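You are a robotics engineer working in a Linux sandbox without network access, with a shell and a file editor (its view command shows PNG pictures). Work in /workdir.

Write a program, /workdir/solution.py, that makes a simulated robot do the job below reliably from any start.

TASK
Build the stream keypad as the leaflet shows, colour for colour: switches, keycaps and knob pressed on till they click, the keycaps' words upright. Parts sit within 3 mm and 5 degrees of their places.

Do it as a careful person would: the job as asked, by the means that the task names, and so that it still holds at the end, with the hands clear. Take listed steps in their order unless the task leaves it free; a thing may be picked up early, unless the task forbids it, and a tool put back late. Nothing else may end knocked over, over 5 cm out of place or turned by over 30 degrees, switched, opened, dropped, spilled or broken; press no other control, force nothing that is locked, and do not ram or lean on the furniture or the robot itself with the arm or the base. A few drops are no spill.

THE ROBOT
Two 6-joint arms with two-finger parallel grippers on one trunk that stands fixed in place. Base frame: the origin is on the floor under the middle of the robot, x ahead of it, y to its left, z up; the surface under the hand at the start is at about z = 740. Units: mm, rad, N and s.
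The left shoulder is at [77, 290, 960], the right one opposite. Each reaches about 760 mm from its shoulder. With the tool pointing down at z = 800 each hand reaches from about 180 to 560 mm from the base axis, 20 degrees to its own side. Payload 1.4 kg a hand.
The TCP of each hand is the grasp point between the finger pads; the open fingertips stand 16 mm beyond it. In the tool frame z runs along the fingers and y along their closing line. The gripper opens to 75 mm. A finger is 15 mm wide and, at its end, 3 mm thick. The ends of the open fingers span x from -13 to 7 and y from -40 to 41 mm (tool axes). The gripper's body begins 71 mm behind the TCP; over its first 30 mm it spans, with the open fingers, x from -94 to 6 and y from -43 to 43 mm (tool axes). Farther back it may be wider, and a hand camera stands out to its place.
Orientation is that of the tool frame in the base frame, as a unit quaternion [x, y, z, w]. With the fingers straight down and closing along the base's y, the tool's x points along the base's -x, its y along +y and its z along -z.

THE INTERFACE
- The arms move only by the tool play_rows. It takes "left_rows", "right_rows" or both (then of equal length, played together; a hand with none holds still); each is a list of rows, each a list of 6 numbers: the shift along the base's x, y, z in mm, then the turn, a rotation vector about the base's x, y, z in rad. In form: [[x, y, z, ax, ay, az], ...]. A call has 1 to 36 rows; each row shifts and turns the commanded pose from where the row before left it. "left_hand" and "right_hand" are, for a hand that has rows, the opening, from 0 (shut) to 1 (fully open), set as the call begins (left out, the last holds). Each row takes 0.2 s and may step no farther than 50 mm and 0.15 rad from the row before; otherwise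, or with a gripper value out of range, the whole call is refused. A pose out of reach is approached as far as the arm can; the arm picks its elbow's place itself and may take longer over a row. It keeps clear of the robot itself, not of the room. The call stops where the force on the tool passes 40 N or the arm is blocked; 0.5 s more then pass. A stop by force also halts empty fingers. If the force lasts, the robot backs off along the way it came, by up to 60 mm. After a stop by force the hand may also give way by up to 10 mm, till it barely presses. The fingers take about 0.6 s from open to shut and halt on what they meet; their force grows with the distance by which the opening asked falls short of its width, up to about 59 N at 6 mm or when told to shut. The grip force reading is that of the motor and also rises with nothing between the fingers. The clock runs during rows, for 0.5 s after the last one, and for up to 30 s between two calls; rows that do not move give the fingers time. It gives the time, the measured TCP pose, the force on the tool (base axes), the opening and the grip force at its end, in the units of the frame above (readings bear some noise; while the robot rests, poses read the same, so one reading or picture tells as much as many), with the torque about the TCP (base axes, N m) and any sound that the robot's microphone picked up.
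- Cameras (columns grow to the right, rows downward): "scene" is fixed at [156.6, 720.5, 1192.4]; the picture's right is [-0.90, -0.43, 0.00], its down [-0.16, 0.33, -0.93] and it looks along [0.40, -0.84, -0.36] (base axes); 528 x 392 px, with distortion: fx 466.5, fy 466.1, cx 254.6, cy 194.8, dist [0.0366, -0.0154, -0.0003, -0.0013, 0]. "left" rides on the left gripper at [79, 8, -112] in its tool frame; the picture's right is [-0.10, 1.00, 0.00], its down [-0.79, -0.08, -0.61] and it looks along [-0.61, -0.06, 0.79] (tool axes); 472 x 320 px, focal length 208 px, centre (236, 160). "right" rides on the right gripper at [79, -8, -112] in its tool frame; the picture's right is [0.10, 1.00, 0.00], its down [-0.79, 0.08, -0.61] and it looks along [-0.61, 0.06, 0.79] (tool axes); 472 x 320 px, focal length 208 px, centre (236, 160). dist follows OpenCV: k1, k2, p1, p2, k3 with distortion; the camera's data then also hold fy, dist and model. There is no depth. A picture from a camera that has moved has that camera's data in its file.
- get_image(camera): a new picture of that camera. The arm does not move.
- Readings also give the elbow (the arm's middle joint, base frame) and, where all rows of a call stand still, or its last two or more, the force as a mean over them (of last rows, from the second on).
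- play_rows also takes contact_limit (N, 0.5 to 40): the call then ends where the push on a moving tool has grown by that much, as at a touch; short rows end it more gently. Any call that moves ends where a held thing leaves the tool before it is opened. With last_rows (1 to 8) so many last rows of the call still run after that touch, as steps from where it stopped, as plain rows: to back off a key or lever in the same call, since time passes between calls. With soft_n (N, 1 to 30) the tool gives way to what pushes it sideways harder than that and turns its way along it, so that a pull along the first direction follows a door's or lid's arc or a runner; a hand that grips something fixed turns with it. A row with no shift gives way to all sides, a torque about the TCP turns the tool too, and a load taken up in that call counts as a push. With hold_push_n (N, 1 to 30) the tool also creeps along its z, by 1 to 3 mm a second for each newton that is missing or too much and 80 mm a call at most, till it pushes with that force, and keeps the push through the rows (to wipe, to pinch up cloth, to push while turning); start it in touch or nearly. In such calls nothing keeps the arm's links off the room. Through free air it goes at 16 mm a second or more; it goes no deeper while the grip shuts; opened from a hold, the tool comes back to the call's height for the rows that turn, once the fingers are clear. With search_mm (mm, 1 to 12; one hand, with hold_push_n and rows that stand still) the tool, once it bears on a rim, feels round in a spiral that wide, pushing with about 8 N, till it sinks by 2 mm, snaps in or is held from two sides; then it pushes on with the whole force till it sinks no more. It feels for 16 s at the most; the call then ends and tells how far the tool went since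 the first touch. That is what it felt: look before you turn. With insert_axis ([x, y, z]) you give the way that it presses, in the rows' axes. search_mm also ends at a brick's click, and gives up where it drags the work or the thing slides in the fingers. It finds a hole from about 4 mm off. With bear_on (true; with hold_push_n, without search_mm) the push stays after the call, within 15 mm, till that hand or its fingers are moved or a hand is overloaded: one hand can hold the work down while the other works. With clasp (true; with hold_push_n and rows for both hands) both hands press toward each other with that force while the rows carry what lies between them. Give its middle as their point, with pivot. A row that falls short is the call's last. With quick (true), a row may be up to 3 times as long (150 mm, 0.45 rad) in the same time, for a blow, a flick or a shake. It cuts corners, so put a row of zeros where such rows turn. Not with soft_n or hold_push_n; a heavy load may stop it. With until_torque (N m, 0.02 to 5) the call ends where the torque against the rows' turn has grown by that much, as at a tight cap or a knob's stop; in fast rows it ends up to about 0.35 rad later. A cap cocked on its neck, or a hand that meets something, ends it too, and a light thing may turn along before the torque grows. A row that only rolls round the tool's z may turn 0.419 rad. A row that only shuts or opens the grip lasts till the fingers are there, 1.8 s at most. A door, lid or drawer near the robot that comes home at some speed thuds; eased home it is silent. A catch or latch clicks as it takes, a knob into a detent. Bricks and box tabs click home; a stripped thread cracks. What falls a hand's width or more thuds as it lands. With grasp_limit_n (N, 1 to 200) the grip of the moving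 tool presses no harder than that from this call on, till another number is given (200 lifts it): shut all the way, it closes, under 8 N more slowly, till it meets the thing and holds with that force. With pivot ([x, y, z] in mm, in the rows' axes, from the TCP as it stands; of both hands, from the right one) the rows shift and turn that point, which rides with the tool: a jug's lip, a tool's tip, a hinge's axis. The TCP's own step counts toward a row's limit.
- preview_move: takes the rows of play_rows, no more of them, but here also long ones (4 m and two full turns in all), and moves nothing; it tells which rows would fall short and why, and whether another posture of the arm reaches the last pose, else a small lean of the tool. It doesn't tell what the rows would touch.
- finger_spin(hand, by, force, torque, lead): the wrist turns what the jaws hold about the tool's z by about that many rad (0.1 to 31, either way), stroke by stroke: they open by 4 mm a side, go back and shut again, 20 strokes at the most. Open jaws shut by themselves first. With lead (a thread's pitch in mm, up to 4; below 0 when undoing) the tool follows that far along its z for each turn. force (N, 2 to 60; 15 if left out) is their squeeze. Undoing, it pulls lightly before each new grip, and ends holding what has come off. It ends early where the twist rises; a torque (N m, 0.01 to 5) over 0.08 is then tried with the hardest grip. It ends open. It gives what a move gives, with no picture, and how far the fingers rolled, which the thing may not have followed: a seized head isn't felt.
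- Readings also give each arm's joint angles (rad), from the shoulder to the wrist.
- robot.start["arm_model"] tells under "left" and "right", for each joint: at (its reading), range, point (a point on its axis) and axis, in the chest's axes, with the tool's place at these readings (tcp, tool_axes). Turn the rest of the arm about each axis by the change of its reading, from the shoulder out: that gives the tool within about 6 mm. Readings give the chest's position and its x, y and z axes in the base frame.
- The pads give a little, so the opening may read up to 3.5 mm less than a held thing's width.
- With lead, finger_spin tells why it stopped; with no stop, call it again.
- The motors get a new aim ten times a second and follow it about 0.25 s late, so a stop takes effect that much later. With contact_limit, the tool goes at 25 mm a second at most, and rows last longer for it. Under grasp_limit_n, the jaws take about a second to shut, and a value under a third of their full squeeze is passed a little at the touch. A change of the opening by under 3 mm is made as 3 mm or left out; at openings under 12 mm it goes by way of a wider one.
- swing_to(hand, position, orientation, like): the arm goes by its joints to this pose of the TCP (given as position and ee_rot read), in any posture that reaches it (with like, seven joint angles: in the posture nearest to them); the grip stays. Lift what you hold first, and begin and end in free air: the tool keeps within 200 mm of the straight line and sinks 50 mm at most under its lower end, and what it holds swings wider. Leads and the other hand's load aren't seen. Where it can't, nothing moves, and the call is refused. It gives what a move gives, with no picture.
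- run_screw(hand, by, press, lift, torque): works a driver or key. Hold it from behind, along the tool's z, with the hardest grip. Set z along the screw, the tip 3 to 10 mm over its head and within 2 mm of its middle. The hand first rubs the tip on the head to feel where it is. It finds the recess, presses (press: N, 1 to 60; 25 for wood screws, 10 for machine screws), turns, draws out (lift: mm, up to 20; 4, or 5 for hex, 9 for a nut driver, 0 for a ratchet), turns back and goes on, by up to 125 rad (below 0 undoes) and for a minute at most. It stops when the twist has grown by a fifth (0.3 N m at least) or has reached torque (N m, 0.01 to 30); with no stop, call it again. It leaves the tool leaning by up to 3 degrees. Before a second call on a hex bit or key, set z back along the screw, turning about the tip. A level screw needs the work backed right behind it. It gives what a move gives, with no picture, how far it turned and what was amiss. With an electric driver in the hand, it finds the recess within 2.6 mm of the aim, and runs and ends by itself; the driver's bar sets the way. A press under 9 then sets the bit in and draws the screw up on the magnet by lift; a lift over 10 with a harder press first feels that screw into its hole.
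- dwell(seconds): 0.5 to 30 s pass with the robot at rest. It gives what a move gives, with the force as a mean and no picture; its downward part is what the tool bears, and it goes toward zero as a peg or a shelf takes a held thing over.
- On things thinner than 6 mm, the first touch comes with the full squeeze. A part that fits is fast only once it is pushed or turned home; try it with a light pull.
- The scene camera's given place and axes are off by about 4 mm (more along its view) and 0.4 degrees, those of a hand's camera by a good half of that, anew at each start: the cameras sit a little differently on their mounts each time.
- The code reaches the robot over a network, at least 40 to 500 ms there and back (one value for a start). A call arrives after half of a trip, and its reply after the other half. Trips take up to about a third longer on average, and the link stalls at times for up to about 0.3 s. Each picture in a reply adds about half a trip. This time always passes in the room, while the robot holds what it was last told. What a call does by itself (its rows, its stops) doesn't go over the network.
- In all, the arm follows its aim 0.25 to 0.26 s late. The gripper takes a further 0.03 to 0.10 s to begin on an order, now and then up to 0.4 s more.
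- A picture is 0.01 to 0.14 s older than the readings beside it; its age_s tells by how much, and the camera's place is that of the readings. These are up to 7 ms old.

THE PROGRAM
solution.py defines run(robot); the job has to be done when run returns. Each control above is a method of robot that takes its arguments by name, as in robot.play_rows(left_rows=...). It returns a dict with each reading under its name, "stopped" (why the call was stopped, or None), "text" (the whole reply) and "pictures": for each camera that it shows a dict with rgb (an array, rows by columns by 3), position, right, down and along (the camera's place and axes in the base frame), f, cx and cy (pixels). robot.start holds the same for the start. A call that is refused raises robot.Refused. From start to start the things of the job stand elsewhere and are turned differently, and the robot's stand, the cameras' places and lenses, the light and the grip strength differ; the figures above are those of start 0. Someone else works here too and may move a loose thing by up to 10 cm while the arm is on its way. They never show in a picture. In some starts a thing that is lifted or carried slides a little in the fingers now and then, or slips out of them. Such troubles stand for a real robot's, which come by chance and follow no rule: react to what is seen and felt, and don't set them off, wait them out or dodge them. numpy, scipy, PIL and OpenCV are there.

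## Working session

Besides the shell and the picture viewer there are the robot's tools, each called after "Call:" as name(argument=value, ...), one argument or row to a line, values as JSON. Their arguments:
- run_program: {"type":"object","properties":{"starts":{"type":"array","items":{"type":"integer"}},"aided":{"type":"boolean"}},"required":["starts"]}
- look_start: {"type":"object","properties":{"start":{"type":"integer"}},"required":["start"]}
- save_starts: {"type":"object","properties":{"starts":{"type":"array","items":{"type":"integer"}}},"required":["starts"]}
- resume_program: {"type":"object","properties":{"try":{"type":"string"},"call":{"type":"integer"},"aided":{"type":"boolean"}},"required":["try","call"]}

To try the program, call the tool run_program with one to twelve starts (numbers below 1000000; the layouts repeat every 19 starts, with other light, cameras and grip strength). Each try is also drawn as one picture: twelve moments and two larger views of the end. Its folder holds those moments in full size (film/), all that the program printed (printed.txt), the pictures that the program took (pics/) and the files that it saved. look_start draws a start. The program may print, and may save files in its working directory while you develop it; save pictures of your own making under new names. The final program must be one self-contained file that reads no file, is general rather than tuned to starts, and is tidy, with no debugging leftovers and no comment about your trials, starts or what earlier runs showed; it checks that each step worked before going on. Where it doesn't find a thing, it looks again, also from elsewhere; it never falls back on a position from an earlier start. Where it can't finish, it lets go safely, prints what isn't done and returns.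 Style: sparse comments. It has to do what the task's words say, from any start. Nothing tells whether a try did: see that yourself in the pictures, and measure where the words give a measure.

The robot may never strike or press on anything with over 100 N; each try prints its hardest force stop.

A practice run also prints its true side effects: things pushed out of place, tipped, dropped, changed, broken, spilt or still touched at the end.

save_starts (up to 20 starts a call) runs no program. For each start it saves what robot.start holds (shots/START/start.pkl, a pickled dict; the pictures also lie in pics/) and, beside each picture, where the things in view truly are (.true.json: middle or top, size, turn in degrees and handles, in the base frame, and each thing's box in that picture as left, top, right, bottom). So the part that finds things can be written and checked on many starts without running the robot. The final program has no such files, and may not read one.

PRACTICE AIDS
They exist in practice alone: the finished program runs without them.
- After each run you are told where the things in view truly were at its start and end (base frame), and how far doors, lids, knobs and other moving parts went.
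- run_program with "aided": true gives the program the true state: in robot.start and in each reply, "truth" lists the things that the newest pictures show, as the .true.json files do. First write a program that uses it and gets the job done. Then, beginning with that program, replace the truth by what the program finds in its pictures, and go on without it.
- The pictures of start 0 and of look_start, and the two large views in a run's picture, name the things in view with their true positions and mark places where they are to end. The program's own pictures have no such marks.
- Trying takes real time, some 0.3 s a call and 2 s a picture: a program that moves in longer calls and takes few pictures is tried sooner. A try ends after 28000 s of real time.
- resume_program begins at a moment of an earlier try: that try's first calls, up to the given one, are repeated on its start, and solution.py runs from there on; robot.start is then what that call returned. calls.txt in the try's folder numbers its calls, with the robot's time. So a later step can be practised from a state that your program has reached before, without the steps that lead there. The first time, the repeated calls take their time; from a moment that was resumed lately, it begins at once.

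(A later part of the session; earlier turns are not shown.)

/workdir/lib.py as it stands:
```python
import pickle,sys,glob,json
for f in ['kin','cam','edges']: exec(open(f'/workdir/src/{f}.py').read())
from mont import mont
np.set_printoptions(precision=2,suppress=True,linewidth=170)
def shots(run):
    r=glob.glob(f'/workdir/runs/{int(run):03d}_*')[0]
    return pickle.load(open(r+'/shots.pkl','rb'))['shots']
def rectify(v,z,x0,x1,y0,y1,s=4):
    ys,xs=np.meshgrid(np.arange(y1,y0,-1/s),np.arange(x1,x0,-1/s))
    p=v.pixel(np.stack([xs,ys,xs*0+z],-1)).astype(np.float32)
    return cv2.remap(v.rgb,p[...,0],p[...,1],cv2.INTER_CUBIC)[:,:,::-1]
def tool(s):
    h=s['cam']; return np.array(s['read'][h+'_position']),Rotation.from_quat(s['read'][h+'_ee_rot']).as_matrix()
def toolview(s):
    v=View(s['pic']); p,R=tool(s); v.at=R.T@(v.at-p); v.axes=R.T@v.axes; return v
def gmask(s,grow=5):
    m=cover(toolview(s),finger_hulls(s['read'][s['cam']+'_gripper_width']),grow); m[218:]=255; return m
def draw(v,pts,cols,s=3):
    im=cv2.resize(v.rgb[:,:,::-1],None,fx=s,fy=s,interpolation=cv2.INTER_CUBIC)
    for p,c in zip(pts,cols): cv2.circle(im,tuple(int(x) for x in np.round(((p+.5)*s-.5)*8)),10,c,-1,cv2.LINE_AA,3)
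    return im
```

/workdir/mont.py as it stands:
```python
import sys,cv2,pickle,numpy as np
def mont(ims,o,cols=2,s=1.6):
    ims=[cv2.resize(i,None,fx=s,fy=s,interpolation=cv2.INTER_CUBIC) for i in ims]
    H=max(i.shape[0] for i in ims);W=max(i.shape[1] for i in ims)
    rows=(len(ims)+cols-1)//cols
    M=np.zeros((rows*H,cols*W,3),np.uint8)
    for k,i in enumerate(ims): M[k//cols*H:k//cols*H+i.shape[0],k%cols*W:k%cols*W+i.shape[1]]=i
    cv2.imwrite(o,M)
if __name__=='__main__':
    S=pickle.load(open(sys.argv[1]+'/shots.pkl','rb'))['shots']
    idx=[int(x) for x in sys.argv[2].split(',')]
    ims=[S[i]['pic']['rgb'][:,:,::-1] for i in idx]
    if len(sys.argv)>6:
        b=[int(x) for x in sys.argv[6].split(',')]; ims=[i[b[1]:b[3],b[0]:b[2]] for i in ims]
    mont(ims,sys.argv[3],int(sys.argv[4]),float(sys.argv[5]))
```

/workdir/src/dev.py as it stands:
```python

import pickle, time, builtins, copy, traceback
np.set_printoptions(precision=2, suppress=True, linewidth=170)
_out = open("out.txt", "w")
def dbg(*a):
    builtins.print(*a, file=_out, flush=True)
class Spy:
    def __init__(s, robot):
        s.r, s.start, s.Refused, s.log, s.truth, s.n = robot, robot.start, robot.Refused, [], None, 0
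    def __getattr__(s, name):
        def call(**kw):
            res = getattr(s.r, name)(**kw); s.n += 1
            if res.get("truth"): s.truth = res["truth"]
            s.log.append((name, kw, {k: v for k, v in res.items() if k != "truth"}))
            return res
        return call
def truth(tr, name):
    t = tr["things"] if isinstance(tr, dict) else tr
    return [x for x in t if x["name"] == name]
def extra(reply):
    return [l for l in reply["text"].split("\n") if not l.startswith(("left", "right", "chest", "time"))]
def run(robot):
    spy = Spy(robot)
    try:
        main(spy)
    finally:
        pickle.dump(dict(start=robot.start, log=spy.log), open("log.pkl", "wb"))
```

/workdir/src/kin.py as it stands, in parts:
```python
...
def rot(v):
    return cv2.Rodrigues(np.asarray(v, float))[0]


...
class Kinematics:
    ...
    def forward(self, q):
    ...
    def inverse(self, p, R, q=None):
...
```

Call:
run_program(
  starts=[0],
  aided=true,
)

```text
start 0: the program ran to its end; ended at 125 s after 79 calls; force stops 0; side effects: none; picture: runs/009_start0/film.png
truly, at the start (base frame, mm): keypad case middle [627.0, -20.0, 766.0], turned -90.0 degrees; switch plate middle [717.0, -20.0, 759.0], turned -90.0 degrees; keypad switch middle [530.0, -266.0, 757.0], turned -91.0 degrees; stream keycap middle [416.0, 138.0, 745.0], turned 162.0 degrees; keypad switch middle [377.0, 92.0, 748.0], turned 156.0 degrees; stream keycap middle [450.0, -149.0, 745.0], turned -4.0 degrees; keypad switch middle [447.0, 61.0, 747.0], turned 177.0 degrees; stream keycap middle [383.0, -72.0, 745.0], turned 47.0 degrees; keypad switch middle [475.0, -227.0, 757.0], turned 63.0 degrees; stream keycap middle [419.0, -207.0, 745.0], turned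 -124.0 degrees; keypad switch middle [494.0, -17.0, 757.0], turned -85.0 degrees; stream keycap middle [457.0, 214.0, 752.0], turned 47.0 degrees; keypad switch middle [418.0, 1.0, 748.0], turned -61.0 degrees; stream keycap middle [536.0, 167.0, 754.0], turned -118.0 degrees; volume knob middle [367.0, -153.0, 748.0], turned -178.0 degrees; keypad work board middle [622.0, -20.0, 748.0], turned -90.0 degrees
truly, at the end (base frame, mm): keypad case middle [577.0, -77.0, 766.0], turned -101.0 degrees; switch plate middle [717.0, -20.0, 759.0], turned -90.0 degrees; stream keycap middle [416.0, 138.0, 745.0], turned 162.0 degrees; keypad switch middle [377.0, 92.0, 748.0], turned 156.0 degrees; stream keycap middle [450.0, -149.0, 745.0], turned -4.0 degrees; keypad switch middle [447.0, 61.0, 747.0], turned 177.0 degrees; stream keycap middle [383.0, -72.0, 745.0], turned 47.0 degrees; keypad switch middle [475.0, -227.0, 757.0], turned 63.0 degrees; stream keycap middle [419.0, -207.0, 745.0], turned -124.0 degrees; keypad switch middle [494.0, -17.0, 757.0], turned -85.0 degrees; stream keycap middle [457.0, 214.0, 752.0], turned 47.0 degrees; keypad switch middle [418.0, 1.0, 748.0], turned -61.0 degrees; stream keycap middle [536.0, 167.0, 754.0], turned -118.0 degrees; volume knob middle [367.0, -153.0, 748.0], turned -178.0 degrees; teal t-shirt middle [652.0, 420.0, 751.0], its own corners (two of the hem, then the upper outer ends) [[495.0, 374.0, 749.0], [495.0, 466.0, 750.0], [597.0, 520.0, 750.0], [597.0, 319.0, 750.0]], the middle of its top edge [469.0, 420.0, 742.0], 28% lying open
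```

```bash
cd /workdir; R=$(ls -d runs/* | tail -1); cat $R/out.txt
```

```text
{'board': (409, 392), 'case': (163, 155), 'plate': (95, 95)}
{'board': (90, 86), 'case': (0, 0), 'plate': (0, 0)}
{'board': (202, 184), 'case': (70, 68), 'plate': (0, 0)}
{'board': (185, 179), 'case': (145, 132), 'plate': (61, 59)}
{'board': (391, 370), 'case': (147, 142), 'plate': (118, 115)}
{'board': (81, 76), 'case': (0, 0), 'plate': (0, 0)}
{'board': (240, 236), 'case': (55, 52), 'plate': (0, 0)}
{'board': (159, 156), 'case': (125, 119), 'plate': (35, 18)}
left [ 0.   -0.   -0.   -0.   -0.03  0.    0.62  0.97 -0.53  0.    0.01  0.    0.  ]
left play [0. 0. 0. 0. 0. 0.]
right [-0.01  0.01 -0.01  0.03  0.01 -0.02 -0.17 -0.65 -0.47  0.    0.01  0.   -0.  ]
right play [0. 0. 0. 0. 0. 0.]
board [616.47 -27.09  -1.58]
case [621.69 -27.73  -1.58]
plate [714.15 -28.43  -1.58]
[  79.26    7.4  -114.26] [  80.36   -6.82 -112.31] 20
settle blind [-1.44  0.1  -3.81] seen [-3.06  1.02 -3.8 ] [-0.13  0.78 -0.14] F [-0.7 -0.7 -0.1] ({'board': (220, 184), 'case': (92, 76), 'plate': (0, 0)}, array([ 0.18, -0.23, -0.34, -1.15,  1.45,  1.64]))
settle blind [-0.57 -0.53 -1.06] seen [-0.04 -1.81 -0.92] [-0.04  0.15 -0.29] F [ 0.5  0.2 -1.1] ({'board': (238, 200), 'case': (99, 81), 'plate': (22, 12)}, array([ 0.12,  0.03, -0.27, -0.45,  1.2 ,  0.51]))
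settle blind [-2.31 -1.42 -3.78] seen [-2.66 -0.81 -3.93] [-0.21  0.46  0.09] F [ 0.9  0.8 -0.1] ({'board': (230, 197), 'case': (95, 74), 'plate': (4, 2)}, array([-0.04, -0.17, -0.22, -0.4 ,  0.54, -0.38]))
settle blind [ 0.61 -0.22  3.02] seen [ 0.96 -0.16  3.32] [ 0.11 -0.46  0.16] F [-0.1  0.3 -0.1] ({'board': (252, 221), 'case': (108, 91), 'plate': (40, 31)}, array([ 0.3 , -0.32, -0.32, -0.65, -0.07,  1.  ]))
settle blind [ 1.44 -0.52  1.71] seen [ 1.28 -0.13  1.76] [ 0.02 -0.09 -0.02] F [1.5 0.5 0.4] ({'board': (246, 221), 'case': (104, 89), 'plate': (27, 17)}, array([ 0.25,  0.24, -0.23, -0.56, -0.79,  1.68]))
settle blind [-1.17 -0.65 -2.42] seen [-0.65 -1.39 -2.6 ] [-0.16  0.31  0.08] F [-2.4 -0.7 -0.9] ({'board': (222, 188), 'case': (92, 78), 'plate': (0, 0)}, array([ 0.41,  0.04,  0.24, -0.34, -0.73,  0.96]))
settle blind [1.53 0.7  2.38] seen [1.63 0.58 2.48] [ 0.14 -0.34  0.08] F [-2.1 -0.9 -1.3] ({'board': (241, 221), 'case': (100, 83), 'plate': (20, 12)}, array([ 0.47, -0.35, -0.21, -0.49, -0.09, -0.72]))
up blind [-0.69 -0.01 -1.33] seen [-0.79 -0.02 -1.53] [-0.07  0.23 -0.02] F [ 0.3  0.7 -0.4] ({'board': (224, 187), 'case': (92, 74), 'plate': (1, 1)}, array([ 0.29,  0.18, -0.32, -0.78, -0.47,  1.64]))
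down blind [-0.32 -0.5   2.3 ] seen [-0.45 -0.03  3.46] [ 0.07 -0.1  -0.02] F [-0.1 -0.1  1.8] ({'board': (204, 188), 'case': (76, 60), 'plate': (0, 0)}, array([ 0.04, -0.01, -0.54, -1.06,  0.59,  1.82]))
up blind [ 0.23 -0.28 -0.2 ] seen [-0.27 -0.21 -1.33] [-0.09  0.1  -0.2 ] F [1.4 1.  0. ] ({'board': (225, 190), 'case': (94, 81), 'plate': (2, 0)}, array([ 0.25, -0.13, -0.39, -0.83,  1.06,  0.56]))
down blind [0.05 0.23 3.12] seen [0.59 0.04 4.4 ] [ 0.09 -0.37 -0.22] F [-0.1  0.3  1.6] ({'board': (210, 183), 'case': (84, 66), 'plate': (0, 0)}, array([ 0.19, -0.  , -0.12, -0.08, -0.85,  1.19]))
up blind [-0.94 -0.09 -0.08] seen [-1.71  0.88 -0.86] [-0.05  0.05 -0.02] F [-0.8  0.1 -0.4] ({'board': (227, 207), 'case': (95, 79), 'plate': (3, 2)}, array([ 0.29, -0.02, -0.01, -0.83,  0.18,  0.36]))
down blind [-0.39  0.88  1.91] seen [-0.33  1.31  2.8 ] [-0.06  0.03 -0.03] F [-0.8  0.   2.3] ({'board': (197, 189), 'case': (77, 60), 'plate': (0, 0)}, array([ 0.58, -0.09, -0.18, -0.33, -0.62,  0.73]))
over blind [-1.79 -0.07 -2.54] seen [-1.95 -0.91 -3.57] [-0.28  0.44 -0.01] F [-0.5 -0.6 -0.4] ({'board': (199, 165), 'case': (14, 14), 'plate': (0, 0)}, array([ 0.27, -0.19, -0.22, -0.98,  0.42,  0.91]))
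press 5 blind [-0.15 -0.2  -4.15] seen [-0.15 -0.2  -4.15] [-0.11  0.02 -0.01] F [-2.4 -1.3  0.8] 
    dq [ -0.36  18.5   -5.65 -12.04  -2.92  -1.1 ] []
press 8 blind [ 1.69  0.62 -4.67] seen [ 1.69  0.62 -4.67] [ 0.06 -0.39 -0.01] F [ 0.4 -0.8  2.2] 
    dq [ -0.48  22.22  11.49 -11.19  -2.88  -1.16] []
press 10 blind [ 2.35  1.05 -5.54] seen [ 2.35  1.05 -5.54] [ 0.11 -0.55  0.02] F [ 0.9 -0.4  2.3] 
    dq [ -0.86  24.13  12.56 -11.09  -3.08  -1.04] []
press 12 blind [ 1.8   1.19 -7.  ] seen [ 1.8   1.19 -7.  ] [ 0.11 -0.5   0.05] F [-0.1 -0.4  1.6] 
    dq [ -1.47  26.16  11.11 -12.56  -2.87  -1.13] []
press 14 blind [  1.28   0.61 -10.1 ] seen [  1.28   0.61 -10.1 ] [ 0.02 -0.29  0.01] F [-0.9 -0.7  3.5] 
    dq [ -0.74  23.39  11.96 -14.6   -2.77  -1.08] []
press 17 blind [  1.15   1.08 -10.26] seen [ 1.78  0.46 -8.77] [ 0.04 -0.41 -0.02] F [ 0.4 -0.8  4.4] ({'board': (193, 162), 'case': (10, 9), 'plate': (0, 0)}, array([ 0.27,  0.08, -0.28, -1.11,  0.59,  0.39]))
    dq [ -1.73  28.7   14.28 -22.05  -2.76  -1.09] []
press 20 blind [ 1.96  0.76 -9.13] seen [ 1.96  0.76 -9.13] [ 0.16 -0.4  -0.01] F [2.3 1.8 9. ] 
    dq [  0.03  36.59  17.18 -30.18  -6.31  -1.03] []
press 25 blind [ 2.07  0.28 -9.54] seen [ 2.07  0.28 -9.54] [ 0.16 -0.42 -0.07] F [0.5 1.7 9.6] 
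    dq [  1.05  46.28  18.83 -41.23  -6.31  -1.01] []
press 30 blind [ 1.92  0.57 -9.97] seen [ 1.92  0.57 -9.97] [ 0.15 -0.4  -0.03] F [ 0.4  0.2 11.8] 
    dq [  0.34  55.42  21.5  -53.35  -6.42  -1.02] []
press 40 blind [  2.06   0.37 -10.63] seen [  2.06   0.37 -10.63] [ 0.18 -0.45 -0.06] F [-0.3  0.4 16.2] 
    dq [  0.89  75.93  23.3  -74.45  -6.26  -1.03] []
press 50 blind [  1.73   0.66 -11.72] seen [ 1.95  0.26 -8.92] [ 0.12 -0.63 -0.05] F [-2.4 -1.4 19.3] ({'board': (191, 183), 'case': (11, 11), 'plate': (0, 0)}, array([ 0.39, -0.1 , -0.26, -1.17,  0.13,  0.05]))
    dq [  0.05  97.25  21.62 -93.04  -6.32  -1.03] []
above blind [-23.72  -2.26  40.31] seen [-24.04   0.14  40.91] [ 0.18  0.99 -0.85] F [-1.6 -0.1  0.6] ({'board': (229, 222), 'case': (233, 209), 'plate': (96, 95)}, array([  4.36,   1.23,   1.69,   1.71, -17.06,   8.18]))
above blind [-0.25  0.   12.97] seen [-0.66 -0.74 11.96] [ 0.12  0.3  -0.02] F [-0.6 -0.5 -0.7] ({'board': (179, 166), 'case': (222, 199), 'plate': (84, 81)}, array([ 0.56, -0.09, -0.07, -1.65, -0.21,  0.77]))
gripped blind [-0.73  1.27  2.48] seen [-0.14  0.52  3.96] [0.37 0.04 0.06] F [-3.3 -2.1  3.2] ({'board': (171, 144), 'case': (225, 198), 'plate': (52, 52)}, array([ 0.81,  0.18, -0.17, -0.22, -0.11,  0.56]))
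5.6 71
drag blind [ 1.64 16.01  5.72] seen [ 1.64 16.01  5.72] [ 1.22 -1.11  1.52] F [ 5.5  5.3 -0.4] 
drag blind [ 8.17 22.54  4.93] seen [ 8.17 22.54  4.93] [ 2.07 -2.87  2.83] F [ 7.8  7.3 -3.4] 
drag blind [10.81 20.33  4.8 ] seen [10.81 20.33  4.8 ] [ 2.2  -3.04  2.53] F [ 6.5  5.7 -3.4] 
drag blind [11.17 20.9   4.9 ] seen [11.17 20.9   4.9 ] [ 2.52 -2.79  2.73] F [ 5.7  5.8 -4.2] 
```

```bash
cd /workdir; cat > stiff.py <<'E'
from lib import *
d=pickle.load(open(glob.glob('runs/009*')[0]+'/log.pkl','rb')); st=d['start']
h='right'; K=Kinematics(st['arm_model'][h],np.array(st['chest position']))
p,R,_=K.forward(K.at); X=[];Y=[]
for name,kw,res in d['log']:
    if name!='play_rows' or h+'_rows' not in kw: continue
    for r in kw[h+'_rows']: p=p+r[:3]; R=rot(r[3:])@R
    q=np.array(res[h+'_joint angles'])[K.use]; qc,e=K.inverse(p,R,q); _,_,J=K.forward(q)
    tau=-(J[:3].T@np.array(res[h+'_force'])/1000+J[3:].T@np.array(res[h+'_ft_torque']))
    X.append(qc-q);Y.append(tau)
X=np.array(X);Y=np.array(Y)
for j in range(6):
    k,c=np.polyfit(X[:,j],Y[:,j],1); print(j,round(k,1),round(c,2),np.std(Y[:,j]-k*X[:,j]-c).round(2),X[:,j].min().round(3),X[:,j].max().round(3))
E
python3 stiff.py; ls /workdir/runs/009_start0 | head -20
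```

```text
0 61.8 0.03 0.35 -0.033 0.011
1 59.9 0.31 1.19 -0.04 0.097
2 87.8 0.03 0.86 -0.017 0.024
3 5.8 0.1 0.57 -0.094 0.062
4 9.3 0.01 0.12 -0.023 0.043
5 1.0 0.0 0.05 -0.039 0.016
calls.txt
film
film.png
log.pkl
out.txt
pics
printed.txt
solution.py
```

```bash
cd /workdir; ls; cat build.sh; for f in kin cam edges; do echo "#### $f"; cat src/$f.py; done
```

```text
F3.pkl
F5.pkl
F7.pkl
__pycache__
ba.py
build.sh
e1.py
e2.py
e3.py
e4.py
e5.py
fing.py
fing2.py
fit0.py
fit1.py
kin1.py
lib.py
mont.py
pics
runs
shots
solution.py
src
start0
stiff.py
t_reach.py
tri.py
up.py
v
#!/bin/bash
cd /workdir; cat src/kin.py src/cam.py src/edges.py src/arm.py src/flat.py src/bench.py src/dev.py $1 > solution.py; python3 -m py_compile solution.py
#### kin
import numpy as np
import cv2
from scipy.ndimage import gaussian_filter1d, maximum_filter1d
from scipy.optimize import least_squares
from scipy.spatial.transform import Rotation


def rot(v):
    return cv2.Rodrigues(np.asarray(v, float))[0]


def rotvec(R):
    return Rotation.from_matrix(R).as_rotvec()


def tool_axes(yaw, lean=0.0):
    """Fingers down, camera toward the robot; then leaning away from the camera and turned about z."""
    return rot([0, 0, yaw]) @ rot([0, -lean, 0]) @ np.diag([-1.0, 1.0, -1.0])


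class Kinematics:
    def __init__(self, model, chest):
        use = [i for i, r in enumerate(model["range"]) if r[1] > r[0]]
        self.use = use
        self.at = np.array(model["at"])[use]
        self.lo, self.hi = np.array(model["range"])[use].T
        self.point = np.array(model["point"])[use] + chest
        self.axis = np.array(model["axis"])[use]
        self.axis /= np.linalg.norm(self.axis, axis=1)[:, None]
        self.tcp = np.array(model["tcp"]) + chest
        u, _, vt = np.linalg.svd(np.array(model["tool_axes"]).T)
        self.axes = u @ vt

    def forward(self, q):
        R, t = np.eye(3), np.zeros(3)
        points, axes = [], []
        for p, a, d in zip(self.point, self.axis, q - self.at):
            points.append(R @ p + t)
            axes.append(R @ a)
            S = rot(a * d)
            t = t + R @ (p - S @ p)
            R = R @ S
        tcp = R @ self.tcp + t
        axes = np.array(axes)
        J = np.vstack([np.cross(axes, tcp - np.array(points)).T, axes.T])
        return tcp, R @ self.axes, J

    def inverse(self, p, R, q=None):
        q = self.at.copy() if q is None else np.array(q, float)
        w = np.array([1, 1, 1, 200, 200, 200.0])
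        for _ in range(60):
            p0, R0, J = self.forward(q)
            e = np.r_[p - p0, rotvec(R @ R0.T)] * w
            if np.linalg.norm(e) < 0.05:
                break
            J = J * w[:, None]
            dq = np.linalg.solve(J.T @ J + 20 * np.eye(6), J.T @ e)
            dq *= min(1, 0.4 / np.abs(dq).max())
            q = np.clip(q + dq, self.lo, self.hi)
        return q, np.linalg.norm(e)
#### cam


class View:
    """A picture with the place of its camera: axes holds the picture's right, down and along as columns."""

    def __init__(self, pic):
        self.rgb = np.ascontiguousarray(pic["rgb"])
        self.size = np.array(self.rgb.shape[1::-1])
        self.image = self.rgb.astype(np.float32)
        self.f = np.array([pic["f"], pic.get("fy", pic["f"])], float)
        self.c = np.array([pic["cx"], pic["cy"]], float) - 0.5
        self.at = np.array(pic["position"], float)
        u, _, vt = np.linalg.svd(np.array([pic["right"], pic["down"], pic["along"]], float).T)
        self.axes = u @ vt

    def pixel(self, points):
        q = (np.asarray(points, float) - self.at) @ self.axes
        return q[..., :2] / np.maximum(q[..., 2:], 1.0) * self.f + self.c

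    def ray(self, pixels):
        xy = (np.asarray(pixels, float) - self.c) / self.f
        return np.concatenate([xy, np.ones_like(xy[..., :1])], -1) @ self.axes.T

    def on_level(self, pixels, z):
        d = self.ray(pixels)
        return self.at + d * ((z - self.at[2]) / np.minimum(d[..., 2:], -1e-3))
#### edges


LIGHT, GREEN, BRASS = range(3)
MIXES = np.array([[1 / 3, 1 / 3, 1 / 3], [-0.5, 1, -0.5], [0.7, 0.3, -1]], np.float32)
UP = np.array([0, 0, 1.0])
TIP = 14.1


def sample(image, pixels):
    shape = pixels.shape[:-1]
    flat = np.ascontiguousarray(pixels.reshape(shape[0], -1, 2), np.float32)
    out = cv2.remap(image, flat, None, cv2.INTER_LINEAR, borderMode=cv2.BORDER_REPLICATE)
    return out.reshape(shape + image.shape[2:])


def edge(a, b, channel, step, line=False, sigma=0.35):
    """Samples on a level edge, with the higher value on its left seen from above; a line is a thin bright stripe.
    Columns: point, direction, channel, line, sigma in pixels."""
    a, b = np.array(a, float), np.array(b, float)
    length = np.linalg.norm(b - a)
    n = max(1, int(length / step))
    t = (np.arange(n)[:, None] + 0.5) / n
    return np.c_[a + t * (b - a), np.tile(np.r_[(b - a) / length, channel, line, sigma], (n, 1))]


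def outline(u, v, a, b, z, channel, step, trim=1.5, **kw):
    """The four edges of a rectangle of half sides a and b; z may differ for front, right, back and left."""
    c = np.array([(u - a, v - b), (u + a, v - b), (u + a, v + b), (u - a, v + b)], float)
    out = []
    for i, h in enumerate(np.broadcast_to(z, 4)):
        p, q = c[i], c[(i + 1) % 4]
        d = (q - p) / np.linalg.norm(q - p) * trim
        out.append(edge([*(p + d), h], [*(q - d), h], channel, step, **kw))
    return np.vstack(out)


def flipped(edges):
    return edges * [1, 1, 1, -1, -1, -1, 1, 1, 1]


def moved(edges, R, t):
    return np.c_[edges[:, :3] @ R.T + t, edges[:, 3:6] @ R.T, edges[:, 6:]]


def find_edges(view, edges, reach, hidden):
    """Seeks each sample across its edge. Gives the pixel found, the normal and a weight (0 where none is found)."""
    at = view.pixel(edges[:, :3])
    along = view.pixel(edges[:, :3] + edges[:, 3:6]) - at
    along /= np.linalg.norm(along, axis=1, keepdims=True) + 1e-9
    normal = np.c_[-along[:, 1], along[:, 0]]
    half = int(np.ceil(2 * reach)) + 6
    s = np.arange(-half, half + 1) / 2
    grid = at[:, None] + s[None, :, None] * normal[:, None]
    rgb = sum(sample(view.image, grid + k * along[:, None]) for k in (-2, -1, 0, 1, 2)) / 5
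    value = np.einsum("nsc,nc->ns", rgb, MIXES[edges[:, 6].astype(int)])
    step = gaussian_filter1d(value, 1.5, axis=1, order=1, mode="nearest") * -4.5
    stripe = gaussian_filter1d(value, 2.0, axis=1, order=2, mode="nearest") * -16
    reply = np.where(edges[:, 7:8] > 0, stripe, step)
    blocked = sample(hidden, grid) > 0
    blocked |= (grid < 2).any(-1) | (grid > view.size - 3).any(-1)
    blocked = maximum_filter1d(blocked.view(np.uint8), 7, axis=1) > 0
    peak = (reply > np.roll(reply, 1, 1)) & (reply >= np.roll(reply, -1, 1)) & (np.abs(s) <= reach) & ~blocked
    score = np.where(peak, reply * np.exp(-0.5 * (s / reach) ** 2), -1)
    k = np.clip(score.argmax(1), 1, 2 * half - 1)
    i = np.arange(len(k))
    a, b, c = reply[i, k - 1], reply[i, k], reply[i, k + 1]
    offset = s[k] + 0.25 * (c - a) / np.maximum(2 * b - a - c, 1e-6)
    seen = ~blocked[:, half] & ((edges[:, :3] - view.at) @ view.axes[:, 2] > 25)
    found = seen & (score[i, k] > 0) & (b > np.where(edges[:, 7] > 0, 2.0, 5.0))
    weight = found / (edges[:, 8] ** 2 + (2.0 / np.maximum(b, 1)) ** 2)
    return at + np.where(found, offset, 0)[:, None] * normal, normal, weight, seen


def pixel_rate(view, points, normal):
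    """How the pixel moves along the normal as the point moves."""
    q = (points - view.at) @ view.axes
    z = np.maximum(q[:, 2], 1.0)
    g = normal * view.f / z[:, None]
    return np.c_[g, -(g * q[:, :2]).sum(1) / z] @ view.axes.T


def finger_edges(width):
    corners = np.array([(6.5, 7.45, -15), (5.9, 2.7, TIP), (5.9, 0, TIP), (-6.1, 0, TIP), (-31, 0.8, -15)])
    out = []
    for side in (-1, 1):
        c = (corners + [0, width / 2, 0]) * [1, side, 1]
        for i, step in enumerate((3.5, 2, 2.9, 6)):
            out.append(edge(*c[i:i + 2][::-side], LIGHT, step))
    return np.vstack(out)


def finger_hulls(width):
    tip = [(5.9, 0, TIP), (5.9, 2.7, TIP), (-6.1, 0, TIP), (-6.1, 2.7, TIP)]
    knee = [(6.5, 0, -15), (6.5, 7.5, -15), (-31, 0, -15), (-31, 5, -15)]
    base = [(9, 0, -66), (9, 27, -66), (9, 24, -52), (-90, 0, -60)]
    return [(np.array(part, float) + [0, width / 2, 0]) * [1, side, 1]
            for side in (-1, 1) for part in (tip + knee, knee + base)]


def cover(view, hulls, grow=0):
    mask = np.zeros(view.size[::-1], np.uint8)
    for points in hulls:
        if ((points - view.at) @ view.axes[:, 2]).min() > 5:
            hull = cv2.convexHull(np.round(np.clip(view.pixel(points), -2000, 2000) * 8).astype(np.int32))
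            cv2.fillConvexPoly(mask, hull, 255, shift=3)
    return cv2.dilate(mask, np.ones((2 * grow + 1,) * 2, np.uint8))


def box(u, v, a, b, low, high):
    return np.array([(u + i * a, v + j * b, z) for i in (-1, 1) for j in (-1, 1) for z in (low, high)], float)
```

```bash
cd /workdir; for f in arm flat bench dev; do echo "#### $f"; cat src/$f.py; done
```

```text
#### arm


class Belief:
    """One Gaussian over the arms' errors and the places of the flat things."""

    def __init__(self):
        self.slot, self.mean, self.cov = {}, np.zeros(0), np.zeros((0, 0))

    def reset(self, name, mean, sigma):
        if name not in self.slot:
            n, k = len(self.mean), len(sigma)
            self.slot[name] = slice(n, n + k)
            self.mean, self.cov = np.pad(self.mean, (0, k)), np.pad(self.cov, (0, k))
        self.fade(name, 0, sigma)
        self.mean[self.slot[name]] = mean

    def fade(self, name, keep, sigma):
        s, scale = self.slot[name], np.ones(len(self.mean))
        scale[s] = keep
        self.mean *= scale
        self.cov *= np.outer(scale, scale)
        self.cov[s, s] += np.diag(np.square(sigma))

    def __getitem__(self, name):
        return self.mean[self.slot[name]]


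class Arm:
    ERRORS = np.r_[0.02, 0.02, 0.03, 0.04, 0.04, 0.07, [1.5] * 3, 0.01, 0.02, 0.01, 0.02]
    PLAY = np.array([0.003, 0.003, 0.004, 0.004, 0.005, 0.006])
    WIGGLE = np.array([0.016, 0.044, 0.03, -0.018, 0.012, 0.02])

    def __init__(self, name, robot, belief):
        self.name, self.robot, self.belief = name, robot, belief
        self.side = 1 if name == "left" else -1
        start = robot.start
        self.kin = Kinematics(start["arm_model"][name], np.array(start["chest position"]))
        belief.reset(name, 0, self.ERRORS)
        belief.reset(name + " play", 0, self.PLAY)
        self.q = self.kin.at.copy()
        self.take(start)
        self.aim = self.q.copy()
        self.friction = np.array([0.007, 0.022, 0.014, 0.009, 0.005, 0.01])
        self.centre = np.zeros(6)
        view = View(start["pictures"][name])
        p, R, _ = self.kin.forward(self.q)
        self.mount_at, self.mount_axes = R.T @ (view.at - p), R.T @ view.axes
        self.given_at = self.mount_at.copy()

    def take(self, reply):
        """Keeps the readings; the tool's position refines the coarser joint angles."""
        q = np.array(reply[self.name + "_joint angles"])[self.kin.use]
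        p, _, J = self.kin.forward(q)
        J = J[:3]
        miss = np.array(reply[self.name + "_position"]) - p
        q = q + J.T @ np.linalg.solve(J @ J.T + np.eye(3) * (0.06 / 0.0004) ** 2, miss)
        keep = np.exp(-np.abs(q - self.q).sum() / 0.6)
        self.belief.fade(self.name + " play", keep, self.PLAY * np.sqrt(1 - keep ** 2))
        self.q = q
        self.width = reply[self.name + "_gripper_width"]
        self.force = np.array(reply[self.name + "_force"])

    def model(self, q):
        """The true pose at these readings, its Jacobian, and its rate with the arm's errors."""
        e = self.belief[self.name]
        p, R, J = self.kin.forward(q)
        lever = -(J[:3].T + np.cross(J[3:].T, R @ [-44, 0, -130]))[1:5, 2] / 300
        p, R, J = self.kin.forward(q + e[:6] + np.r_[0, e[9:] * lever, 0] + self.belief[self.name + " play"])
        return p + R @ e[6:9], R, J, np.c_[J, np.r_[R, np.zeros((3, 3))], J[:, 1:5] * lever]

    def pose(self):
        return self.model(self.q)[:2]

    def joints(self, p, R, near=None):
        """The readings at which the tool truly has this pose, or None out of reach."""
        q = self.q if near is None else near
        for _ in range(3):
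            p1, R1, _ = self.kin.forward(q)
            p2, R2 = self.model(q)[:2]
            q, miss = self.kin.inverse(p + p1 - p2, R1 @ R2.T @ R, q)
        return q if miss < 0.5 else None

    def rows(self, aims):
        out = []
        p0, R0, _ = self.kin.forward(self.aim)
        for q in aims:
            p, R, _ = self.kin.forward(q)
            row = np.r_[p - p0, rotvec(R @ R0.T)]
            n = int(max(np.linalg.norm(row[:3]) / 49, np.linalg.norm(row[3:]) / 0.145)) + 1
            out += [(row / n).tolist()] * n
            p0, R0 = p, R
        return out

    def play(self, aims, opening=None, **options):
        rows = self.rows(aims)
        if opening is not None:
            options[self.name + "_hand"] = float(np.clip(opening / 75, 0, 1))
        self.heard = ""
        for i in range(0, len(rows), 36):
            reply = self.robot.play_rows(**{self.name + "_rows": rows[i:i + 36]}, **options)
            self.take(reply)
            self.reply = reply
            if reply["stopped"]:
                self.aim = self.q.copy()
                return False
        self.aim = np.array(aims[-1])
        return True

    def line(self, p, R, step=35):
        p0, R0 = self.pose()
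        w = rotvec(R @ R0.T)
        n = int(max(np.linalg.norm(p - p0) / step, np.linalg.norm(w) / (step * 0.0036))) + 1
        path = [self.q]
        for t in np.arange(1, n + 1) / n:
            q = self.joints(p0 + t * (p - p0), rot(t * w) @ R0, path[-1])
            if q is None:
                raise RuntimeError("out of reach %s" % (p0 + t * (p - p0)))
            path.append(q)

    def go(self, p, R, step=35, settle=False, **options):
        """A straight move, with each joint's aim leading by its friction."""
        path = self.line(np.array(p, float), R, step)
        lead = np.clip(np.diff(path, axis=0) / 0.002, -1, 1) * self.friction
        aims = list(path[1:] + lead + self.centre)
        if settle:
            aims += [path[-1] + self.centre + self.WIGGLE * (1 - i / 16) * np.cos(np.pi / 2 * i) for i in range(17)]
        done = self.play(aims, **options)
        if settle and done:
            self.centre += 0.5 * (path[-1] - self.q)
        return done

    def grip(self, opening, **options):
        return self.play([self.aim] * 4, opening, **options)

    def look(self):
        view = View(self.robot.get_image(camera=self.name)["pictures"][self.name])
        p, R, J = self.kin.forward(self.q)
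        seen = view.axes @ self.mount_axes.T
        view.drift = np.r_[view.at - seen @ self.given_at - p, rotvec(seen @ R.T)]
        self.belief.fade(self.name + " play", 1, self.PLAY / 2)
        view.arm, view.q, view.width = self, self.q, self.width
        self.place_camera(view)
        view.gripper = cover(view, [h @ view.R.T + view.p for h in finger_hulls(self.width)], 4)
        view.gripper[218:] = 255
        return view

    def fit_mount(self, views):
        """Finds where the camera sits from the outline of the open fingers."""
        given, blank = self.mount_at.copy(), np.zeros_like(views[0].gripper)
        for reach in (7, 5, 3, 2):
            found = []
            for view in views:
                view.at, view.axes = self.mount_at, self.mount_axes
                edges = finger_edges(view.width)
                found.append((view, edges[:, :3], *find_edges(view, edges, reach, blank)[:3]))

            def misses(at):
                out = [(at - given) / 2.5]
                for view, points, pixels, normal, weight in found:
                    view.at = at
                    out.append(((view.pixel(points) - pixels) * normal).sum(1) * np.sqrt(weight))
                return np.concatenate(out)

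            self.mount_at = least_squares(misses, self.mount_at, loss="cauchy", f_scale=reach / 2).x

    def place_camera(self, view):
        view.p, view.R, J, rate = self.model(view.q)
        view.at, view.axes = view.p + view.R @ self.mount_at, view.R @ self.mount_axes
        return np.c_[rate, J]
#### flat


TABLE, MAT, CASE_TOP = 740.0, 749.0, 769.1
ROW, PITCH, SHAFT = -17.5, 24.0, 88.0
PLATE, HOLE, RAILS = (86.0, 14.0, 5.0), 7.1, 757.0
SOCKETS = ROW + PITCH * (np.arange(6) - 2.5)

BOARD_EDGES = np.vstack(
    [flipped(outline(0, -0.5, 268.2, 153, MAT, LIGHT, 10, trim=5, sigma=0.6))]
    + [edge((u, -148, MAT), (u, 148, MAT), LIGHT, 12, line=True) for u in range(-250, 251, 50)]
    + [edge((-262, v, MAT), (262, v, MAT), LIGHT, 12, line=True) for v in range(-100, 101, 50)])
CASE_EDGES = np.vstack(
    [outline(0, 0, 108.9, 38.9, CASE_TOP, LIGHT, 6, trim=5, sigma=0.8),
     outline(ROW, 0, 86.55, 16.4, CASE_TOP, GREEN, 4)]
    + [outline(u, 0, 6.75, 6.75, CASE_TOP, LIGHT, 4, line=True) for u in SOCKETS])


def frame(place):
    return rot([0, 0, place[2]]), np.array([place[0], place[1], 0.0])


def placed(points, place):
    R, t = frame(place)
    return np.asarray(points, float) @ R.T + t


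def plate_edges(eye, low, holes):
    """The plate's outline and holes, each edge at the height at which it shows from eye."""
    top = low + PLATE[2]

    def facing(u, a, b):
        return np.array([eye[1] < -b, eye[0] > u + a, eye[1] > b, eye[0] < u - a])

    def facing_in(u, a):
        return np.array([eye[1] > -a, eye[0] < u + a, eye[1] < a, eye[0] > u - a])

    out = [outline(0, 0, *PLATE[:2], np.where(facing(0, *PLATE[:2]), low, top), BRASS, 4, trim=4)]
    for u in SOCKETS[holes] - ROW:
        rim = flipped(outline(u, 0, HOLE, HOLE, top, BRASS, 3, trim=2.5))
        out.append(rim[np.repeat(~facing_in(u, HOLE), len(rim) // 4)])
    return np.vstack(out)


def seek_rectangle(view, score, z, a, b, band, turns):
    """The best place for a level rectangle of half sides a and b that scores higher than its surround."""
    cell = 4.0 if a > 150 else 2.0
    x, y = np.meshgrid(np.arange(150, 900, cell), np.arange(-500, 600, cell))
    points = np.stack([x, y, np.full_like(x, z)], -1)
    pixels = view.pixel(points)
    known = (sample(view.gripper, pixels) == 0) & (pixels > 1).all(-1) & (pixels < view.size - 2).all(-1)
    level = sample(score.astype(np.float32), pixels) * known
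    n = int((np.hypot(a, b) + band) / cell)
    dx, dy = np.meshgrid(*[np.arange(-n, n + 1) * cell] * 2)
    best = (-np.inf, None)
    for turn in turns:
        c, s = np.cos(turn), np.sin(turn)
        out = np.maximum(np.abs(c * dx + s * dy) - a, np.abs(c * dy - s * dx) - b)
        kernel = np.where(np.abs(out) < band, -np.sign(out), 0).astype(np.float32)
        reply = cv2.filter2D(level, -1, kernel / np.abs(kernel).sum(), borderType=cv2.BORDER_CONSTANT)
        k = np.unravel_index(reply.argmax(), reply.shape)
        if reply[k] > best[0]:
            best = (float(reply[k]), np.array([x[k], y[k], turn]))
    return best


def register(belief, view, things, reaches):
    """Corrects the belief by the edges in one picture. things(view) lists name, edges and mask for each thing.
    Gives, for each, how many samples were in view and how many of them fit."""
    arm, prior, info = view.arm, belief.mean.copy(), np.linalg.inv(belief.cov)
    own = slice(belief.slot[arm.name].start, belief.slot[arm.name + " play"].stop)
    for reach in reaches:
        arm.place_camera(view)
        found = []
        for name, edges, hidden in things(view):
            edges = edges[(edges[:, 7] == 0) | (reach < 4.5)]
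            found.append((name, edges, *find_edges(view, moved(edges, *frame(belief[name])), reach, hidden)))
        loose = max(1.0, reach / 2.5)
        for _ in range(4):
            rate = arm.place_camera(view)
            A, b, tally = info.copy(), info @ (belief.mean - prior), {}
            for name, edges, pixels, normal, weight, seen in found:
                points = placed(edges[:, :3], belief[name])
                miss = ((view.pixel(points) - pixels) * normal).sum(1)
                g = pixel_rate(view, points, normal)
                J = np.zeros((len(g), len(prior)))
                J[:, own] = -np.c_[g, np.cross(points - view.p, g)] @ rate
                J[:, belief.slot[name]] = np.c_[g[:, :2], np.cross(points - frame(belief[name])[1], g)[:, 2]]
                w = 0.25 * weight / loose ** 2 / (1 + (miss / (0.7 * loose)) ** 2) ** 2
                A += J.T @ (J * w[:, None])
                b += J.T @ (w * miss)
                tally[name] = (int(seen.sum()), int(((np.abs(miss) < 0.8) & (weight > 0)).sum()))
            belief.mean = belief.mean - np.linalg.solve(A, b)
    arm.place_camera(view)
    view.found = found
    return tally, np.linalg.inv(A)
#### bench


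class Bench:
    """The arms, and what is known of the board, the case and the plate."""

    def __init__(self, robot):
        self.robot, self.belief = robot, Belief()
        self.arms = [Arm(name, robot, self.belief) for name in ("left", "right")]
        self.plate_low, self.plate_on, self.plate_held = RAILS, False, False

    def things(self, view):
        b, out = self.belief, []
        hulls = {}
        if "case" in b.slot:
            hulls["case"] = placed(box(0, 0, 110, 40, MAT, CASE_TOP), b["case"])
        if "plate" in b.slot:
            hulls["plate"] = placed(box(0, 0, *PLATE[:2], self.plate_low, self.plate_low + 5), b["plate"])
        out.append(("board", BOARD_EDGES, view.gripper | cover(view, hulls.values(), 2)))
        if "case" in b.slot:
            out.append(("case", CASE_EDGES, view.gripper))
        if "plate" in b.slot:
            R, t = frame(b["plate"])
            hidden = view.gripper | cover(view, [hulls["case"]], 0)
            out.append(("plate", plate_edges((view.at - t) @ R, self.plate_low, np.arange(6)), hidden))
        return out

    def fit(self, view, reaches=(5, 3, 2)):
        view.tally, self.belief.cov = register(self.belief, view, self.things, reaches)
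        return view

    def best_fit(self, view, name, guesses, reaches):
        """Fits from each guess for one slot and keeps the one that explains most."""
        b, tried = self.belief, []
        start = b.mean.copy()
        for guess in guesses:
            b.mean = start.copy()
            b.mean[b.slot[name]] = guess
            tally, cov = register(b, view, self.things, reaches)
            tried.append((sum(t[1] for t in tally.values()), b.mean, cov, tally))
        _, b.mean, b.cov, view.tally = max(tried, key=lambda t: t[0])
        view.arm.place_camera(view)
        return view.tally

    def look(self, arm, reaches=(5, 3, 2)):
        return self.fit(arm.look(), reaches)

    def home(self, arm):
        arm.go([250, arm.side * 380, 940], tool_axes(0))

    def calibrate(self):
        b, views = self.belief, []
        for arm in self.arms:
            self.home(arm)
        for arm in self.arms:
            s, own = arm.side, []
            for x, y, z, yaw, lean in ((330, 230, 900, 0, -5), (440, 130, 940, -10, 22), (400, 60, 880, -25, 5),
                                       (470, 230, 870, -40, 15)):
                arm.go([x, s * y, z], tool_axes(np.radians(s * yaw), np.radians(lean)), opening=75)
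                own.append(arm.look())
            self.home(arm)
            arm.fit_mount(own)
            views += [own[1], own[0], own[2], own[3]]
        for i, view in enumerate(views):
            arm = view.arm
            arm.place_camera(view)
            b.reset(arm.name + " play", 0, arm.PLAY)
            if i == 0:
                light = view.image.mean(2)
                table = np.percentile(light[:130], 80)
                dark = np.clip((0.75 * table - light) / (0.15 * table), -1, 1)
                _, place = seek_rectangle(view, dark, MAT, 268, 153, 30, np.radians(np.arange(-110, -69, 2)))
                b.reset("board", place, [30, 30, 0.1])
            if i % 4 == 0:
                rolls = [b[arm.name] + np.eye(13)[5] * r for r in (0, -0.04, 0.04, -0.08, 0.08, -0.12, 0.12)]
                self.best_fit(view, arm.name, rolls, (14, 10, 7, 5, 3, 2))
            else:
                self.fit(view, (12, 8, 5, 3, 2))
        view = views[0]
        green = np.clip((view.image @ MIXES[GREEN] - 10) / 8, -1, 1)
        _, (x, y, turn) = seek_rectangle(view, green, CASE_TOP, 86.5, 16.4, 14, np.radians(np.arange(0, 180, 3)))
        guesses = [(x - ROW * np.cos(t), y - ROW * np.sin(t), t) for t in (turn, turn - np.pi)]
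        b.reset("case", guesses[0], [8, 8, 0.06])
        self.best_fit(view, "case", guesses, (6, 4, 3, 2))
        brass = np.clip((view.image @ MIXES[BRASS] - 55) / 15, -1, 1)
        _, place = seek_rectangle(view, brass, RAILS + 4, *PLATE[:2], 12, np.radians(np.arange(-180, 0, 3)))
        b.reset("plate", place, [8, 8, 0.06])
        for view in views:
            b.reset(view.arm.name + " play", 0, view.arm.PLAY)
            self.fit(view, (6, 4, 3, 2))
        for arm in self.arms:
            b.reset(arm.name + " play", 0, arm.PLAY)
        return views
#### dev

import pickle, time, builtins, copy, traceback
np.set_printoptions(precision=2, suppress=True, linewidth=170)
_out = open("out.txt", "w")
def dbg(*a):
    builtins.print(*a, file=_out, flush=True)
class Spy:
    def __init__(s, robot):
        s.r, s.start, s.Refused, s.log, s.truth, s.n = robot, robot.start, robot.Refused, [], None, 0
    def __getattr__(s, name):
        def call(**kw):
            res = getattr(s.r, name)(**kw); s.n += 1
            if res.get("truth"): s.truth = res["truth"]
            s.log.append((name, kw, {k: v for k, v in res.items() if k != "truth"}))
            return res
        return call
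def truth(tr, name):
    t = tr["things"] if isinstance(tr, dict) else tr
    return [x for x in t if x["name"] == name]
def extra(reply):
    return [l for l in reply["text"].split("\n") if not l.startswith(("left", "right", "chest", "time"))]
def run(robot):
    spy = Spy(robot)
    try:
        main(spy)
    finally:
        pickle.dump(dict(start=robot.start, log=spy.log), open("log.pkl", "wb"))
```

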